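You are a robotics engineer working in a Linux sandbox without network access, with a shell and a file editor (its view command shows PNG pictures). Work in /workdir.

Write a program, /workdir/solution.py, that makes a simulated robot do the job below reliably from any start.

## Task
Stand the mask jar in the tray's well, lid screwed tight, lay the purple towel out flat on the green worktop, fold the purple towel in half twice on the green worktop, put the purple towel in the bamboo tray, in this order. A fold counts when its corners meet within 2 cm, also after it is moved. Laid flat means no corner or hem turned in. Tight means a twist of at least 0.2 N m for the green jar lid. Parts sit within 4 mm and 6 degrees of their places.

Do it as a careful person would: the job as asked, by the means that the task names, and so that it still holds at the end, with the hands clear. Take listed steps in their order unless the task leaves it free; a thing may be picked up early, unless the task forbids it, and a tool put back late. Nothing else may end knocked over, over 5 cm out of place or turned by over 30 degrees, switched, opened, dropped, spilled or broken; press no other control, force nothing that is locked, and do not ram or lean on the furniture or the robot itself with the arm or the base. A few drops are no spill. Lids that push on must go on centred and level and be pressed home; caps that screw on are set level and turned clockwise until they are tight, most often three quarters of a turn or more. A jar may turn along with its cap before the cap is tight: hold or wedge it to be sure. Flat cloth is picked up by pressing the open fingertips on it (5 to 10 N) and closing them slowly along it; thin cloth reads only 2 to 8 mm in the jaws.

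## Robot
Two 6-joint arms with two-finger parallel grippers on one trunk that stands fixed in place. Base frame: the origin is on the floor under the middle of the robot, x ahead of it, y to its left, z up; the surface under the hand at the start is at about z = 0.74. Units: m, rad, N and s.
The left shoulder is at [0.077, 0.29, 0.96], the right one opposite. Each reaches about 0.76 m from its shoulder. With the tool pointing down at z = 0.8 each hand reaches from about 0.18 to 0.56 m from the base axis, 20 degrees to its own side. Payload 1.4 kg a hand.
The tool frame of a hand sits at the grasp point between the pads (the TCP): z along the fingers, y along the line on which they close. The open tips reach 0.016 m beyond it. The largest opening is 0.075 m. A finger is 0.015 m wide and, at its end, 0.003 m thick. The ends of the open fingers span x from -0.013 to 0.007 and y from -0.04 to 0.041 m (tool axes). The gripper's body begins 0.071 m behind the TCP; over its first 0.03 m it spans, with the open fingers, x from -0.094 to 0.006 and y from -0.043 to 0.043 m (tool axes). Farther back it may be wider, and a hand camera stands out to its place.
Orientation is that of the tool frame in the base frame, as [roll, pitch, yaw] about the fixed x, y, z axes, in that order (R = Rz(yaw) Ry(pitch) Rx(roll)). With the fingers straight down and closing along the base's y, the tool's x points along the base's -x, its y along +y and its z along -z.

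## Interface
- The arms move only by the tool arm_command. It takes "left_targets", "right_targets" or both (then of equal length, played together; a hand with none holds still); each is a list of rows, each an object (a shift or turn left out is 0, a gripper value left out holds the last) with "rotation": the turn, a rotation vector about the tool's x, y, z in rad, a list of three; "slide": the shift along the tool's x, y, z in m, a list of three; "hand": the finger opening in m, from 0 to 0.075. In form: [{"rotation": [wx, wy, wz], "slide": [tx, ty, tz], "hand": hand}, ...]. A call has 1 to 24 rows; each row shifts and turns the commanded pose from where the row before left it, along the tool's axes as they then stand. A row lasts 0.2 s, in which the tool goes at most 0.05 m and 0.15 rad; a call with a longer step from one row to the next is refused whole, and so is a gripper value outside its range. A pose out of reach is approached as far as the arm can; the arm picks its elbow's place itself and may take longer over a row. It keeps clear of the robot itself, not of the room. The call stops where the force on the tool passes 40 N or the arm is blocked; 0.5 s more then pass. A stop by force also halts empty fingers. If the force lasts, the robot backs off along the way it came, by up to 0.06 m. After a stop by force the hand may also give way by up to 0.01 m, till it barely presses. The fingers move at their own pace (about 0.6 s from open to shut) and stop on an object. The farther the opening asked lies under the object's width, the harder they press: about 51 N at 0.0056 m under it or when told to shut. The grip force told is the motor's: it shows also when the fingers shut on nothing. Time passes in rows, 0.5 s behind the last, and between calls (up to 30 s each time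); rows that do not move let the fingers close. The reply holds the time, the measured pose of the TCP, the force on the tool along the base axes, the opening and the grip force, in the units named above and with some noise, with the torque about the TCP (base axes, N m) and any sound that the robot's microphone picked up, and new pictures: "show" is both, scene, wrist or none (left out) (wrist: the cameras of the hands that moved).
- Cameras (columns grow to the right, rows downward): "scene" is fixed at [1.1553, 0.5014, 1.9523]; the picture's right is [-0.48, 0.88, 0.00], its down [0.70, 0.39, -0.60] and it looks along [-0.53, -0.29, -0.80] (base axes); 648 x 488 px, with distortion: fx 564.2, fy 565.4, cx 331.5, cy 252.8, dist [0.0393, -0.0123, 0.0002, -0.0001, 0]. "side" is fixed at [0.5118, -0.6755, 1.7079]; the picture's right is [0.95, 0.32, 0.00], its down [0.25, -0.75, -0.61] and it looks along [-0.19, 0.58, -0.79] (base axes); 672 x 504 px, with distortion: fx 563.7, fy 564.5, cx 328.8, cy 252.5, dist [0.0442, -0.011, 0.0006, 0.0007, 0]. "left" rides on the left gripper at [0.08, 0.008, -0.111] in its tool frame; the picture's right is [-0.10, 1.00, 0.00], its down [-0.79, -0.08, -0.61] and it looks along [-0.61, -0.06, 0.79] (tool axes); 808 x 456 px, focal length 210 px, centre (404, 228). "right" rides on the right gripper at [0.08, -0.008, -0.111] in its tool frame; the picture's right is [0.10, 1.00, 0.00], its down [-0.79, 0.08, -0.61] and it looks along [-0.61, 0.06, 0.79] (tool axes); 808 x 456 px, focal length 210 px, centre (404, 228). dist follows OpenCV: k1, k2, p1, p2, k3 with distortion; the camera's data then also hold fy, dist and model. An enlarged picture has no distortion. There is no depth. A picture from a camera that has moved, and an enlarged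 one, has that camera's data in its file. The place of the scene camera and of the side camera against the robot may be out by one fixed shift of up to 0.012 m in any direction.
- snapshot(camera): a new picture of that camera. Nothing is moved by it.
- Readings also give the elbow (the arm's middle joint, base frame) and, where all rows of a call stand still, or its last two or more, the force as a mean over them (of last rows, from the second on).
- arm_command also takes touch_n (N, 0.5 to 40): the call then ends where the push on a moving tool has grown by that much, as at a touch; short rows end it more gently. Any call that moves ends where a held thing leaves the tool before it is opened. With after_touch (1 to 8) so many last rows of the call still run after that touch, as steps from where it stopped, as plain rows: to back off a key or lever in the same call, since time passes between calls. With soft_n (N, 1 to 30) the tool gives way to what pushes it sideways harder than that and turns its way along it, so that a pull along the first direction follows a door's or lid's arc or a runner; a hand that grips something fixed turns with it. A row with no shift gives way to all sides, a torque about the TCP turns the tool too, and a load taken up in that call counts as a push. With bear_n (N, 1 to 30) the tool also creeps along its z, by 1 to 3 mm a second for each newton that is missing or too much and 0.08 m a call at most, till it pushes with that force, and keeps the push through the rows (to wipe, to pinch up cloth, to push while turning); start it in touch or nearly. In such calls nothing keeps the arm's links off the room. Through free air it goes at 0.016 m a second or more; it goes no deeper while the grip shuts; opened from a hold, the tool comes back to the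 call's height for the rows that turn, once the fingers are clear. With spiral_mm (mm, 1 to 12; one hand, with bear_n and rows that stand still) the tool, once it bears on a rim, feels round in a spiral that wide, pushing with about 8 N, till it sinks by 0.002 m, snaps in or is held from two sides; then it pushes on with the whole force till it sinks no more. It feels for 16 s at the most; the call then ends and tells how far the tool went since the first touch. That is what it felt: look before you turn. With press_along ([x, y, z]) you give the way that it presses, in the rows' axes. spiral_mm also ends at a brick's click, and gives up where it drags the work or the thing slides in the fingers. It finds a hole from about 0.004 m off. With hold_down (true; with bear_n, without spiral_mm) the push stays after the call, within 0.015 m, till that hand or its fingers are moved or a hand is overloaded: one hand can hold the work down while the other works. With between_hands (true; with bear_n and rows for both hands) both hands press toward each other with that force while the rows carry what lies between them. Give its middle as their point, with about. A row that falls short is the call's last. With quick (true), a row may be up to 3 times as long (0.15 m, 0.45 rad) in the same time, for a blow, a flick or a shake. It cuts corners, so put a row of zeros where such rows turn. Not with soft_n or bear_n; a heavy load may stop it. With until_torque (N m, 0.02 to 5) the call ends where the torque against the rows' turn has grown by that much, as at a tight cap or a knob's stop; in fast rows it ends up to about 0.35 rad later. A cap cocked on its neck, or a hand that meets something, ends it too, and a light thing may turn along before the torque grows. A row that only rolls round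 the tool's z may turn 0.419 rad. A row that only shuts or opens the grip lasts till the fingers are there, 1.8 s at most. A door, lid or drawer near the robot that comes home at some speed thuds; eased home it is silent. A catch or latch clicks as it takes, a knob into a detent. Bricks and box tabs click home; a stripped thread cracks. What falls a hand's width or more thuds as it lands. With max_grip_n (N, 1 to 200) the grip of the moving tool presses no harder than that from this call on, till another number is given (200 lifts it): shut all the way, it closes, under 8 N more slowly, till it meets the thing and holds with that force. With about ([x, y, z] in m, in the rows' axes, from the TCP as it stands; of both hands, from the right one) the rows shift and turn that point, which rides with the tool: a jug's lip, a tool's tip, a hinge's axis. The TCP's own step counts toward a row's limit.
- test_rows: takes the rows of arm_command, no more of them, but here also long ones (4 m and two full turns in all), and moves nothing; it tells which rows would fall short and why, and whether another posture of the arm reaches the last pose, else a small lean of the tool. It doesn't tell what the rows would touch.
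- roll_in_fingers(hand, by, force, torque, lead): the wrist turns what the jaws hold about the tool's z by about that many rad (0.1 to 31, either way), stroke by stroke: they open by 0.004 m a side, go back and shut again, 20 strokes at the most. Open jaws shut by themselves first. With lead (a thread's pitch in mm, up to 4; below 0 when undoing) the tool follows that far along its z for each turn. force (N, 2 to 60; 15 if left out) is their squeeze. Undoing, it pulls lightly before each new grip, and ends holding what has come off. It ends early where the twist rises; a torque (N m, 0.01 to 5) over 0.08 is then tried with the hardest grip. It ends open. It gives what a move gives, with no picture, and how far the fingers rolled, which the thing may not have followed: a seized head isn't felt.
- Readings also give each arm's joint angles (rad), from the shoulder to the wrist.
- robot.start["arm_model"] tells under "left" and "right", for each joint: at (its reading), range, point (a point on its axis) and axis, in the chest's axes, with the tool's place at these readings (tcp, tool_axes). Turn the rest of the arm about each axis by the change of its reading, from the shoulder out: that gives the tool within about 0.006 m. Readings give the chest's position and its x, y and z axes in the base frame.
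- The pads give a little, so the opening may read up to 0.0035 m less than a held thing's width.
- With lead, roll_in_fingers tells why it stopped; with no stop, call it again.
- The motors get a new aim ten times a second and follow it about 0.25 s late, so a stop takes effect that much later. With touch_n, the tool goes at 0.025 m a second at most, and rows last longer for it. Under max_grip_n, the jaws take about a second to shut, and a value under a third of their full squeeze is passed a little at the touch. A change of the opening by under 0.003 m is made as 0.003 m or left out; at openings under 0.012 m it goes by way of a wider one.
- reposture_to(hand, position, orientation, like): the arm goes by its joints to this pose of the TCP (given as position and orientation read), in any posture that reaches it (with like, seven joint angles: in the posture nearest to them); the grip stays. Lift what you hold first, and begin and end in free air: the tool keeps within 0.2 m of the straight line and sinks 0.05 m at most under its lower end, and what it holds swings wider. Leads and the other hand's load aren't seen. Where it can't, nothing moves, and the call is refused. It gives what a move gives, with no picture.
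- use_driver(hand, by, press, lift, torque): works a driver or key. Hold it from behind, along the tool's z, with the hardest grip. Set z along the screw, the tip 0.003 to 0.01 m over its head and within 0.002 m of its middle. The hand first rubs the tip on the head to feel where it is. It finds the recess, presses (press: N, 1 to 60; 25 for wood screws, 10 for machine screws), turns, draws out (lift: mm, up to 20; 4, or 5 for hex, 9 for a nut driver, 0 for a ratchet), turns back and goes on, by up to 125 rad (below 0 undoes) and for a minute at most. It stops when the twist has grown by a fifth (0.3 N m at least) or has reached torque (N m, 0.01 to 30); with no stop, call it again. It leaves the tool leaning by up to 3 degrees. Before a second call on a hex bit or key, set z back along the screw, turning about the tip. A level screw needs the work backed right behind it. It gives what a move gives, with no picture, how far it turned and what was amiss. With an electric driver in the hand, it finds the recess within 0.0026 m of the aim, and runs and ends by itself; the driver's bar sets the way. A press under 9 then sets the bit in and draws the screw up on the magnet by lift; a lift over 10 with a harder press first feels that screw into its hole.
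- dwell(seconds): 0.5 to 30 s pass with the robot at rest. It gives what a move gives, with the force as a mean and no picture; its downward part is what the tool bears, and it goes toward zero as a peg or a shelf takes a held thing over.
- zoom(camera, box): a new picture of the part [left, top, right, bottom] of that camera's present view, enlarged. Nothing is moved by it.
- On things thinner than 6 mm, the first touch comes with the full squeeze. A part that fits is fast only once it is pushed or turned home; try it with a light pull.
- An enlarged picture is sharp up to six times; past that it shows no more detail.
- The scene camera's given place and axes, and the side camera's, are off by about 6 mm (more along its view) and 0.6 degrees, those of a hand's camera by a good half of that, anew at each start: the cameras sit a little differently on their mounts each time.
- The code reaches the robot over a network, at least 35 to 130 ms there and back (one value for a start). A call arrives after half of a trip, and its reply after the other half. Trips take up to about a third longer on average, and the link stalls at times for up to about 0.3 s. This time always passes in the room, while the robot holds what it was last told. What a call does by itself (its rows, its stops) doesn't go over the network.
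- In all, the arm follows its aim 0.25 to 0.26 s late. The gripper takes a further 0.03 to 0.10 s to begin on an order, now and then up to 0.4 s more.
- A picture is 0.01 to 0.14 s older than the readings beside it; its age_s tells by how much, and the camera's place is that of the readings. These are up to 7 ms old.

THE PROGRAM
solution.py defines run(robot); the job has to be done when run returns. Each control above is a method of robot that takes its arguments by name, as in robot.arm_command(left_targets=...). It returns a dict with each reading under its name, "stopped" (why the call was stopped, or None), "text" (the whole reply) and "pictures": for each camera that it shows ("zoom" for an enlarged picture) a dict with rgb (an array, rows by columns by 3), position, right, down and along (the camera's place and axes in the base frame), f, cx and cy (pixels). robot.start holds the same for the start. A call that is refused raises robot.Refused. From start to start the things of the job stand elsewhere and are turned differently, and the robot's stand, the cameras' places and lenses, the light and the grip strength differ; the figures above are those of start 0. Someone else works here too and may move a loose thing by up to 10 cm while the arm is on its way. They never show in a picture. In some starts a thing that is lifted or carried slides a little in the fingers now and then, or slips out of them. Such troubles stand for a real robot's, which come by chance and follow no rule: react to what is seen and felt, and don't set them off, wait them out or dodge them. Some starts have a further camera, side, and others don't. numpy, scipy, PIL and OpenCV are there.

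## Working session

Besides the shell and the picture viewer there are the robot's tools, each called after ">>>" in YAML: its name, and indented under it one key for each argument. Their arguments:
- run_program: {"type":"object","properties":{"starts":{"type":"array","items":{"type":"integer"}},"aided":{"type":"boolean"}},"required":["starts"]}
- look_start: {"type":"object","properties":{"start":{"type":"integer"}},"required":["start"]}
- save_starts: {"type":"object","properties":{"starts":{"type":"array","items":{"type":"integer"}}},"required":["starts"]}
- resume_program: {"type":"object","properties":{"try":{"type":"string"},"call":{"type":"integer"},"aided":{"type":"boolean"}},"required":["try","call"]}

Start 0 reads:
t: 0.0
left_position: [0.3063, 0.127, 0.9812]
left_orientation: [3.131, -0.014, 3.136]
left_wrist_force: [0.6, 0.4, 0.2]
left_wrist_torque: [0.04, 0.01, 0.0]
left_finger_gap: 0.075
left_grip_force: 0.1
left_joint angles: [0.539, 0.269, 0.0, 1.517, 1.374, 1.573, 0.536]
left_elbow: [0.137, 0.2542, 1.2141]
right_position: [0.2601, -0.0803, 0.9815]
right_orientation: [3.134, 0.0, -3.138]
right_wrist_force: [0.7, 0.1, -0.6]
right_wrist_torque: [0.0, -0.01, 0.01]
right_finger_gap: 0.075
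right_grip_force: 0.1
right_joint angles: [0.73, 0.211, 0.0, 1.585, 1.34, 1.566, 0.726]
right_elbow: [0.1159, -0.25, 1.2179]
chest position: [0.0001, 0.0, 0.9599]
chest axes: [[1.0, 0.0, 0.0], [0.0, 1.0, 0.0], [0.0, 0.0, 1.0]]
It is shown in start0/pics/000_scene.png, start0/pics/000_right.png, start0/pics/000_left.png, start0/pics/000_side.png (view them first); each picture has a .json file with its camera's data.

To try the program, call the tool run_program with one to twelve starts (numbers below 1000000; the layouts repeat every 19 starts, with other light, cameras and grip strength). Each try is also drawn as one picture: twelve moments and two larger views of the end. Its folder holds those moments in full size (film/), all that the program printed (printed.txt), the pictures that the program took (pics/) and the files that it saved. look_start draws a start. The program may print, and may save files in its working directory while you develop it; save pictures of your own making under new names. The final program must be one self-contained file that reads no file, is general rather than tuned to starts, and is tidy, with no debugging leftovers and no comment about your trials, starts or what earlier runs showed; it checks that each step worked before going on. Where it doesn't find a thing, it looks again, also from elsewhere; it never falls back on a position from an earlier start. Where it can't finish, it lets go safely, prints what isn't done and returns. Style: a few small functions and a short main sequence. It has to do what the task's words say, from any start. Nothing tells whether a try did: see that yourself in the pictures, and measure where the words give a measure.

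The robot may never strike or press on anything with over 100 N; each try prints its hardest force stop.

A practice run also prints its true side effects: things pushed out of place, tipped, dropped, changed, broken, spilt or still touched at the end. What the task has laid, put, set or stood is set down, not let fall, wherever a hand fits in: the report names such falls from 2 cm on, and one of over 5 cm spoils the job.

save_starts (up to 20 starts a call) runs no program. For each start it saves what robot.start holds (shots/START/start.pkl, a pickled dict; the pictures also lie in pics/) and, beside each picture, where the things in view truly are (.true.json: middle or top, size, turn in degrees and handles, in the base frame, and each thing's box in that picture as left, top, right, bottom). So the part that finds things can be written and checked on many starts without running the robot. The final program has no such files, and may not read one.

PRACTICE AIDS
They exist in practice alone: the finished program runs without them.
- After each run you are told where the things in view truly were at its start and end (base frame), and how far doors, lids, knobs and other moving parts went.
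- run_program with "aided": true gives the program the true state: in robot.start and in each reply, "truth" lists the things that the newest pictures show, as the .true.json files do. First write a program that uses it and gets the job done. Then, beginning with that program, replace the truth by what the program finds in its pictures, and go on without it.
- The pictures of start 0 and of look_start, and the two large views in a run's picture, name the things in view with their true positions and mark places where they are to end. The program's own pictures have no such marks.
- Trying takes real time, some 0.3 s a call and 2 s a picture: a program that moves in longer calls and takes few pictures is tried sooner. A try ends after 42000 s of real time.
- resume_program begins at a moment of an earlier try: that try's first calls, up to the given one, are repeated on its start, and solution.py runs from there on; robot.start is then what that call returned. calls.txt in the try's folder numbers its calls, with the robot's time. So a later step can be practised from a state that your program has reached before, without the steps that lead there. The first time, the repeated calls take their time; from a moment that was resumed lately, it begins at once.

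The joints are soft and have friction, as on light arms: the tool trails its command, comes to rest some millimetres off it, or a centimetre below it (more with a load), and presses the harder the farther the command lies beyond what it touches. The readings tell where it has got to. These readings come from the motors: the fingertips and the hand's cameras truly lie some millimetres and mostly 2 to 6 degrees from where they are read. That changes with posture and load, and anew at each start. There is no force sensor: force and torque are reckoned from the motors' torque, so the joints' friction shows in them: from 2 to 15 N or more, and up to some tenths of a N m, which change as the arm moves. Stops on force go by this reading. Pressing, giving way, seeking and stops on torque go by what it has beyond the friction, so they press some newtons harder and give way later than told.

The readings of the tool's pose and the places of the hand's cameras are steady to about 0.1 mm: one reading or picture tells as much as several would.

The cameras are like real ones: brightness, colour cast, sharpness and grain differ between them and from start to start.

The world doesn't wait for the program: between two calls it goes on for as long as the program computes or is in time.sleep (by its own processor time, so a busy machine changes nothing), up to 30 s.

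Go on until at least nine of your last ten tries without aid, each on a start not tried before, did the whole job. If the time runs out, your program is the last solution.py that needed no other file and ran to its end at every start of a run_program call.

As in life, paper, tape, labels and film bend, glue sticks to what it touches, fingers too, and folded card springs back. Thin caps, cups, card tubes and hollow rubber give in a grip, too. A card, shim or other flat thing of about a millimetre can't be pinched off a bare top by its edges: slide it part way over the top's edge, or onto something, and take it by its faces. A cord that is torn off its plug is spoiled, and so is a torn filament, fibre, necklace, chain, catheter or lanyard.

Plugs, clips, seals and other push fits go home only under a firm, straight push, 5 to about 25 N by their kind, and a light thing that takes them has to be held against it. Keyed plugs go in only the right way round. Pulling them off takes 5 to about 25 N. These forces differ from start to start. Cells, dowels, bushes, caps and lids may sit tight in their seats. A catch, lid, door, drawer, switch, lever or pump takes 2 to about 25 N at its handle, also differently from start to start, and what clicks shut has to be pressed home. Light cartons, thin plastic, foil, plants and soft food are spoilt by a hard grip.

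```bash
cd /workdir; ls -laR . | head -50; cat start0/pics/*.json; nproc; free -g; python3 -c "import cv2, numpy, scipy; print(cv2.__version__, numpy.__version__, scipy.__version__)"; python3 --version
```

```text
.:
total 16
drwxr-xr-x  4 agent agent 4096 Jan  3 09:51 .
drwxr-xr-x 22 root  root  4096 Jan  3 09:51 ..
drwxr-xr-x  2 agent agent 4096 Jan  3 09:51 pics
drwxr-xr-x  3 agent agent 4096 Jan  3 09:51 start0

./pics:
total 8
drwxr-xr-x 2 agent agent 4096 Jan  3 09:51 .
drwxr-xr-x 4 agent agent 4096 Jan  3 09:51 ..

./start0:
total 12
drwxr-xr-x 3 agent agent 4096 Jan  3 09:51 .
drwxr-xr-x 4 agent agent 4096 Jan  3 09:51 ..
drwxr-xr-x 2 agent agent 4096 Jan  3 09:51 pics

./start0/pics:
total 1964
drwxr-xr-x 2 agent agent   4096 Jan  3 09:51 .
drwxr-xr-x 3 agent agent   4096 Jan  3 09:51 ..
-rw-r--r-- 1 agent agent    199 Jan  1  1970 000_left.json
-rw-r--r-- 1 agent agent 537845 Jan  1  1970 000_left.png
-rw-r--r-- 1 agent agent    197 Jan  1  1970 000_right.json
-rw-r--r-- 1 agent agent 544741 Jan  1  1970 000_right.png
-rw-r--r-- 1 agent agent    277 Jan  1  1970 000_scene.json
-rw-r--r-- 1 agent agent 470908 Jan  1  1970 000_scene.png
-rw-r--r-- 1 agent agent    274 Jan  1  1970 000_side.json
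-rw-r--r-- 1 agent agent 428193 Jan  1  1970 000_side.png
{"position": [0.2279, 0.1342, 1.0928], "right": [0.1034, 0.9946, 0.0098], "down": [0.7956, -0.0886, 0.5994], "along": [0.5971, -0.0543, -0.8004], "f": 209.6, "cx": 404.0, "cy": 228.0, "age_s": 0.031}{"position": [0.1803, -0.0881, 1.0917], "right": [-0.0997, 0.995, 0.0076], "down": [0.7878, 0.0742, 0.6114], "along": [0.6078, 0.067, -0.7913], "f": 209.6, "cx": 404.0, "cy": 228.0, "age_s": 0.035}{"position": [1.1553, 0.5014, 1.9523], "right": [-0.4829, 0.8757, 0.0], "down": [0.6991, 0.3856, -0.6021], "along": [-0.5272, -0.2908, -0.7984], "f": 564.2, "cx": 331.5, "cy": 252.8, "fy": 565.4, "dist": [0.0393, -0.0123, 0.0002, -0.0001, 0], "model": "radial", "age_s": 0.075}{"position": [0.5118, -0.6755, 1.7079], "right": [0.9486, 0.3166, 0.0], "down": [0.2513, -0.7529, -0.6083], "along": [-0.1926, 0.577, -0.7937], "f": 563.7, "cx": 328.8, "cy": 252.5, "fy": 564.5, "dist": [0.0442, -0.011, 0.0006, 0.0007, 0], "model": "radial", "age_s": 0.099}2
               total        used        free      shared  buff/cache   available
Mem:               3           0           3           0           0           3
Swap:              0           0           0
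4.12.0 2.3.5 1.16.1
Python 3.13.15
```

View /workdir/start0/pics/000_scene.png

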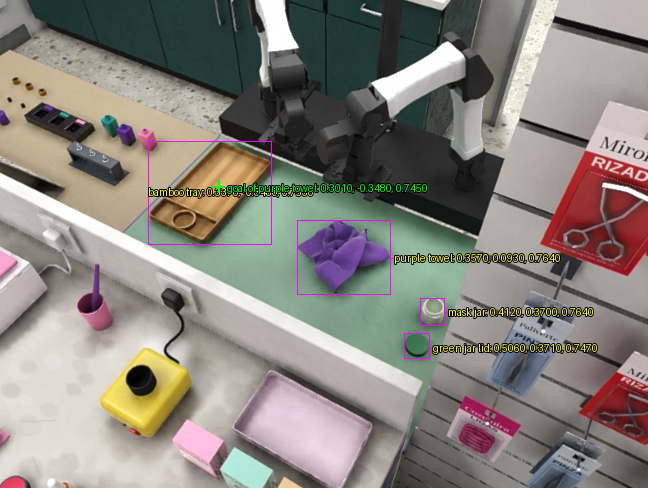

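View /workdir/start0/pics/000_side.png

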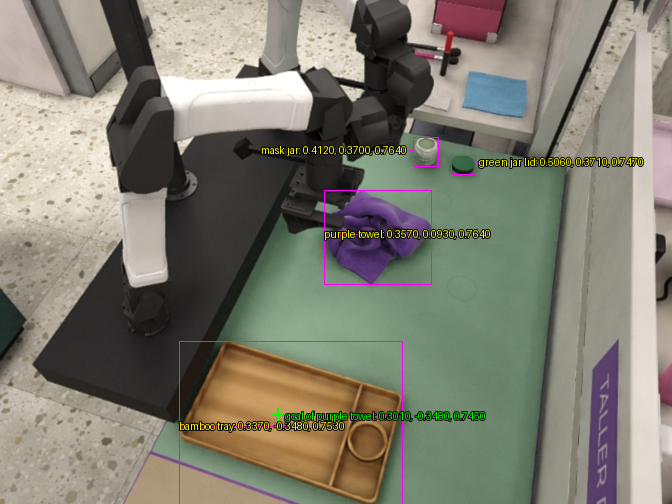

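View /workdir/start0/pics/000_left.png

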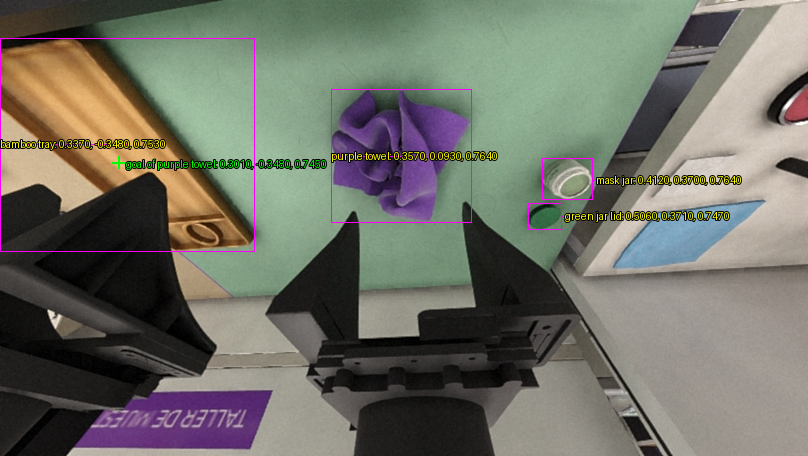

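View /workdir/start0/pics/000_right.png

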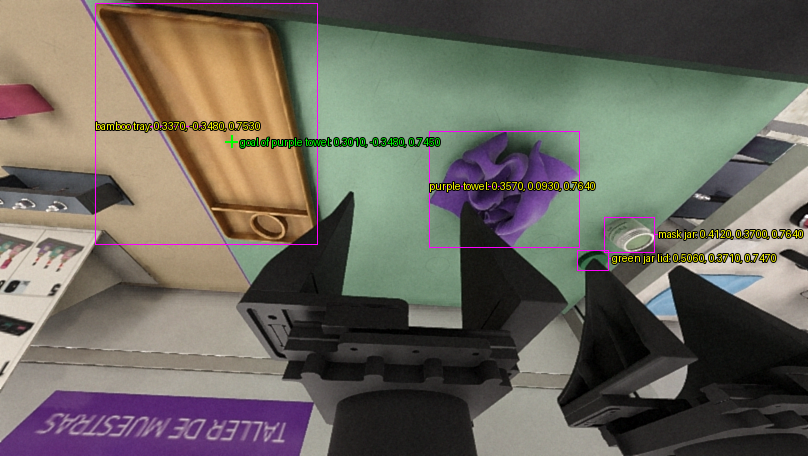

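>>> save_starts:
  starts: [0,1,2,3,4,5,6,7,8,9,10,11,12,13,14,15,16,17,18]

```text
shots/0: start.pkl, pics/000_scene.true.json, pics/000_right.true.json, pics/000_left.true.json, pics/000_side.true.json
shots/1: start.pkl, pics/000_scene.true.json, pics/000_right.true.json, pics/000_left.true.json, pics/000_side.true.json
shots/2: start.pkl, pics/000_scene.true.json, pics/000_right.true.json, pics/000_left.true.json, pics/000_side.true.json
shots/3: start.pkl, pics/000_scene.true.json, pics/000_right.true.json, pics/000_left.true.json, pics/000_side.true.json
shots/4: start.pkl, pics/000_scene.true.json, pics/000_right.true.json, pics/000_left.true.json, pics/000_side.true.json
shots/5: start.pkl, pics/000_scene.true.json, pics/000_right.true.json, pics/000_left.true.json, pics/000_side.true.json
shots/6: start.pkl, pics/000_scene.true.json, pics/000_right.true.json, pics/000_left.true.json, pics/000_side.true.json
shots/7: start.pkl, pics/000_scene.true.json, pics/000_right.true.json, pics/000_left.true.json, pics/000_side.true.json
shots/8: start.pkl, pics/000_scene.true.json, pics/000_right.true.json, pics/000_left.true.json, pics/000_side.true.json
shots/9: start.pkl, pics/000_scene.true.json, pics/000_right.true.json, pics/000_left.true.json, pics/000_side.true.json
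shots/10: start.pkl, pics/000_scene.true.json, pics/000_right.true.json, pics/000_left.true.json, pics/000_side.true.json
shots/11: start.pkl, pics/000_scene.true.json, pics/000_right.true.json, pics/000_left.true.json, pics/000_side.true.json
shots/12: start.pkl, pics/000_scene.true.json, pics/000_right.true.json, pics/000_left.true.json, pics/000_side.true.json
shots/13: start.pkl, pics/000_scene.true.json, pics/000_right.true.json, pics/000_left.true.json, pics/000_side.true.json
shots/14: start.pkl, pics/000_scene.true.json, pics/000_right.true.json, pics/000_left.true.json, pics/000_side.true.json
shots/15: start.pkl, pics/000_scene.true.json, pics/000_right.true.json, pics/000_left.true.json, pics/000_side.true.json
shots/16: start.pkl, pics/000_scene.true.json, pics/000_right.true.json, pics/000_left.true.json, pics/000_side.true.json
shots/17: start.pkl, pics/000_scene.true.json, pics/000_right.true.json, pics/000_left.true.json, pics/000_side.true.json
shots/18: start.pkl, pics/000_scene.true.json, pics/000_right.true.json, pics/000_left.true.json, pics/000_side.true.json
```

```bash
cd /workdir; ls shots/0 shots/0/pics; cat shots/0/pics/000_scene.true.json; echo; python3 -c "
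import pickle, numpy as np
s=pickle.load(open('shots/0/start.pkl','rb'))
def show(d,ind=0):
    for k,v in d.items():
        if isinstance(v,dict):
            print(' '*ind+str(k)); show(v,ind+2)
        elif isinstance(v,np.ndarray): print(' '*ind+str(k),v.shape,v.dtype)
        else: print(' '*ind+str(k),repr(v))
show(s)
"
```

```text
shots/0:
pics
start.pkl

shots/0/pics:
000_left.json
000_left.png
000_left.true.json
000_right.json
000_right.png
000_right.true.json
000_scene.json
000_scene.png
000_scene.true.json
000_side.json
000_side.png
000_side.true.json
{"time_s": 0.0, "things": [{"name": "mask jar", "centre": [0.412, 0.37, 0.764], "size": [0.054, 0.054, 0.048], "yaw": 0.0, "tilt": 0, "foot_top_z": [0.74, 0.788], "box": [420, 298, 444, 325]}, {"name": "green jar lid", "centre": [0.506, 0.371, 0.747], "size": [0.056, 0.056, 0.014], "yaw": 146.0, "tilt": 0, "foot_top_z": [0.74, 0.754], "box": [404, 333, 429, 358]}, {"name": "purple towel", "centre": [0.357, 0.093, 0.764], "corners": [[0.307, 0.204, 0.753], [0.255, 0.066, 0.744], [0.391, -0.031, 0.743], [0.474, 0.134, 0.758]], "top_z": 0.816, "own_corners": [[0.27, 0.072, 0.743], [0.391, -0.031, 0.743], [0.471, 0.134, 0.743], [0.257, 0.111, 0.765]], "lies_open": 0.26, "box": [297, 220, 390, 294]}, {"name": "green worktop", "top": [0.435, -0.012, 0.74], "size": [0.915, 0.61], "yaw": -90.0}, {"name": "tray", "top": [0.301, -0.348, 0.745], "size": [0.18, 0.261], "yaw": -90.0}, {"name": "bamboo tray", "centre": [0.337, -0.348, 0.753], "size": [0.19, 0.344, 0.026], "yaw": -90.0, "tilt": 0, "foot_top_z": [0.74, 0.766], "box": [148, 141, 271, 244]}]}
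stopped None
text 't: 0.0\nleft_position: [0.3063, 0.127, 0.9812]\nleft_orientation: [3.131, -0.014, 3.136]\nleft_wrist_force: [0.6, 0.4, 0.2]\nleft_wrist_torque: [0.04, 0.01, 0.0]\nleft_finger_gap: 0.075\nleft_grip_force: 0.1\nleft_joint angles: [0.539, 0.269, 0.0, 1.517, 1.374, 1.573, 0.536]\nleft_elbow: [0.137, 0.2542, 1.2141]\nright_position: [0.2601, -0.0803, 0.9815]\nright_orientation: [3.134, 0.0, -3.138]\nright_wrist_force: [0.7, 0.1, -0.6]\nright_wrist_torque: [0.0, -0.01, 0.01]\nright_finger_gap: 0.075\nright_grip_force: 0.1\nright_joint angles: [0.73, 0.211, 0.0, 1.585, 1.34, 1.566, 0.726]\nright_elbow: [0.1159, -0.25, 1.2179]\nchest position: [0.0001, 0.0, 0.9599]\nchest axes: [[1.0, 0.0, 0.0], [0.0, 1.0, 0.0], [0.0, 0.0, 1.0]]'
t 0.0
left_position [0.3063, 0.127, 0.9812]
left_orientation [3.131, -0.014, 3.136]
left_wrist_force [0.6, 0.4, 0.2]
left_wrist_torque [0.04, 0.01, 0.0]
left_finger_gap 0.075
left_grip_force 0.1
left_joint angles [0.539, 0.269, 0.0, 1.517, 1.374, 1.573, 0.536]
left_elbow [0.137, 0.2542, 1.2141]
right_position [0.2601, -0.0803, 0.9815]
right_orientation [3.134, 0.0, -3.138]
right_wrist_force [0.7, 0.1, -0.6]
right_wrist_torque [0.0, -0.01, 0.01]
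right_finger_gap 0.075
right_grip_force 0.1
right_joint angles [0.73, 0.211, 0.0, 1.585, 1.34, 1.566, 0.726]
right_elbow [0.1159, -0.25, 1.2179]
chest position [0.0001, 0.0, 0.9599]
chest axes [[1.0, 0.0, 0.0], [0.0, 1.0, 0.0], [0.0, 0.0, 1.0]]
pictures
  scene
    position (3,) float64
    right (3,) float64
    down (3,) float64
    along (3,) float64
    f 564.2
    cx 331.5
    cy 252.8
    fy 565.4
    dist (5,) float64
    model 'radial'
    age_s 0.075
    rgb (488, 648, 3) uint8
  right
    position (3,) float64
    right (3,) float64
    down (3,) float64
    along (3,) float64
    f 209.6
    cx 404.0
    cy 228.0
    age_s 0.035
    rgb (456, 808, 3) uint8
  left
    position (3,) float64
    right (3,) float64
    down (3,) float64
    along (3,) float64
    f 209.6
    cx 404.0
    cy 228.0
    age_s 0.031
    rgb (456, 808, 3) uint8
  side
    position (3,) float64
    right (3,) float64
    down (3,) float64
    along (3,) float64
    f 563.7
    cx 328.8
    cy 252.5
    fy 564.5
    dist (5,) float64
    model 'radial'
    age_s 0.099
    rgb (504, 672, 3) uint8
arm_model
  left
    at [0.53966, 0.26913, 0.0, 1.51634, 1.37375, 1.57324, 0.53529]
    range [[-2.58309, 3.01942], [-1.53589, 2.05949], [0.0, 0.0], [0.03491, 3.05433], [-1.53589, 1.53589], [0.03491, 3.10669], [-2.05949, 2.05949]]
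    point [[0.06, 0.3, -0.0409], [0.0771, 0.2897, 0.0], [0.0771, 0.2897, 0.0], [0.1374, 0.2536, 0.2545], [0.3537, 0.124, 0.2609], [0.3864, 0.1044, 0.1862], [0.3521, 0.1251, 0.1516]]
    axis [[0.0, 0.0, -1.0], [0.5139, 0.8578, 0.0], [0.0, 0.0, 0.0], [0.5139, 0.8578, 0.0], [0.5139, 0.8578, 0.0], [0.8577, -0.5138, -0.0177], [0.0139, -0.0112, 0.9998]]
    slides [False, False, False, False, False, False, False]
    tcp [0.3063, 0.1268, 0.0213]
    tool_axes [[-0.9999, 0.0044, 0.014], [0.0046, 0.9999, 0.0112], [-0.0139, 0.0112, -0.9998]]
  right
    at [0.7299, 0.21136, 0.0, 1.58511, 1.34059, 1.56504, 0.72623]
    range [[-2.58309, 3.01942], [-1.53589, 2.05949], [0.0, 0.0], [0.03491, 3.05433], [-1.53589, 1.53589], [0.03491, 3.10669], [-2.05949, 2.05949]]
    point [[0.06, -0.3, -0.0409], [0.0749, -0.2866, 0.0], [0.0749, -0.2866, 0.0], [0.1162, -0.2497, 0.2581], [0.3041, -0.0815, 0.2618], [0.3338, -0.055, 0.188], [0.3044, -0.0811, 0.1525]]
    axis [[0.0, 0.0, 1.0], [-0.6668, 0.7452, 0.0], [0.0, 0.0, 0.0], [-0.6668, 0.7452, 0.0], [-0.6668, 0.7452, 0.0], [-0.7452, -0.6668, -0.0045], [-0.0005, 0.0073, -1.0]]
    slides [False, False, False, False, False, False, False]
    tcp [0.2603, -0.0803, 0.0215]
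    tool_axes [[-1.0, -0.0038, 0.0004], [-0.0038, 1.0, 0.0073], [-0.0005, 0.0073, -1.0]]
```

```bash
cd /workdir; python3 -c "
import json,pickle
for i in range(19):
    s=pickle.load(open(f'shots/{i}/start.pkl','rb'))
    t=json.load(open(f'shots/{i}/pics/000_scene.true.json'))
    print(i, s['pictures'].keys(), s['pictures']['scene']['position'], s['left_position'], s['right_position'], s['chest position'])
    for k in t: print('    ',k)
"
```

```text
0 dict_keys(['scene', 'right', 'left', 'side']) [1.1553 0.5014 1.9523] [0.3063, 0.127, 0.9812] [0.2601, -0.0803, 0.9815] [0.0001, 0.0, 0.9599]
     time_s
     things
1 dict_keys(['scene', 'right', 'left', 'side']) [1.2295 0.223  1.6668] [0.2434, 0.4828, 0.9792] [0.2609, -0.0883, 1.0283] [0.0002, 0.0001, 0.9598]
     time_s
     things
2 dict_keys(['scene', 'right', 'left', 'side']) [ 0.6312 -0.875   1.4125] [0.26, 0.4667, 0.98] [0.3162, -0.1073, 0.9811] [0.0002, 0.0, 0.9601]
     time_s
     things
3 dict_keys(['scene', 'right', 'left', 'side']) [0.5381 0.7675 1.6549] [0.2412, 0.4862, 1.0195] [0.3069, -0.123, 0.9815] [0.0001, -0.0, 0.9602]
     time_s
     things
4 dict_keys(['scene', 'right', 'left', 'side']) [ 0.8865 -0.82    1.4165] [0.2633, 0.4652, 0.98] [0.3131, -0.1156, 0.9811] [0.0001, -0.0001, 0.9601]
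     time_s
     things
5 dict_keys(['scene', 'right', 'left', 'side']) [1.2432 0.1256 2.0001] [0.2925, 0.1597, 0.981] [0.3056, -0.1411, 0.9833] [-0.0001, -0.0, 0.96]
     time_s
     things
6 dict_keys(['scene', 'right', 'left', 'side']) [ 0.9194 -0.5164  1.6519] [0.3023, 0.142, 0.9816] [0.2563, -0.0927, 1.0062] [0.0001, -0.0, 0.9599]
     time_s
     things
7 dict_keys(['scene', 'right', 'left', 'side']) [0.9998 0.371  1.7336] [0.2614, 0.4613, 1.0301] [0.3042, -0.1442, 0.9839] [0.0002, -0.0001, 0.9602]
     time_s
     things
8 dict_keys(['scene', 'right', 'left', 'side']) [ 0.9475 -0.6769  1.4705] [0.3443, 0.2584, 0.9809] [0.2642, -0.0697, 0.9814] [-0.0001, -0.0001, 0.9599]
     time_s
     things
9 dict_keys(['scene', 'right', 'left', 'side']) [ 0.6285 -0.9151  1.4794] [0.3171, 0.1036, 0.9818] [0.2935, -0.1639, 1.0309] [0.0001, 0.0001, 0.9602]
     time_s
     things
10 dict_keys(['scene', 'right', 'left', 'side']) [ 1.0375 -0.6461  1.5066] [0.2607, 0.4611, 1.0176] [0.2998, -0.1429, 0.9809] [-0.0001, -0.0001, 0.9599]
     time_s
     things
11 dict_keys(['scene', 'right', 'left', 'side']) [ 1.0581 -0.3303  1.6317] [0.285, 0.4303, 1.0148] [0.3399, -0.202, 0.9813] [0.0, -0.0002, 0.9602]
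     time_s
     things
12 dict_keys(['scene', 'right', 'left', 'side']) [ 0.9296 -0.4614  1.6476] [0.2333, 0.4936, 1.0283] [0.2594, -0.0867, 1.0017] [0.0001, 0.0, 0.96]
     time_s
     things
13 dict_keys(['scene', 'right', 'left', 'side']) [1.0006 0.1324 1.7292] [0.2552, 0.4769, 0.9809] [0.3015, -0.142, 0.9812] [0.0, 0.0, 0.9602]
     time_s
     things
14 dict_keys(['scene', 'right', 'left', 'side']) [ 0.4571 -0.9271  1.4118] [0.301, 0.1412, 0.9815] [0.306, -0.1282, 0.9831] [-0.0001, 0.0001, 0.96]
     time_s
     things
15 dict_keys(['scene', 'right', 'left', 'side']) [1.1047 0.5338 1.587 ] [0.2456, 0.4831, 1.0291] [0.2638, -0.0715, 1.0039] [-0.0001, -0.0001, 0.96]
     time_s
     things
16 dict_keys(['scene', 'right', 'left', 'side']) [ 0.9263 -0.5032  1.5793] [0.3109, 0.3029, 0.9813] [0.2722, -0.0256, 0.9811] [-0.0002, 0.0001, 0.9602]
     time_s
     things
17 dict_keys(['scene', 'right', 'left', 'side']) [ 1.1367 -0.7229  1.8032] [0.2435, 0.4896, 1.0118] [0.2665, -0.0549, 0.9819] [-0.0, -0.0002, 0.9601]
     time_s
     things
18 dict_keys(['scene', 'right', 'left', 'side']) [ 0.9116 -0.6002  1.5457] [0.24, 0.4876, 1.0301] [0.3153, -0.1057, 0.9807] [0.0, -0.0001, 0.9599]
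     time_s
     things
```

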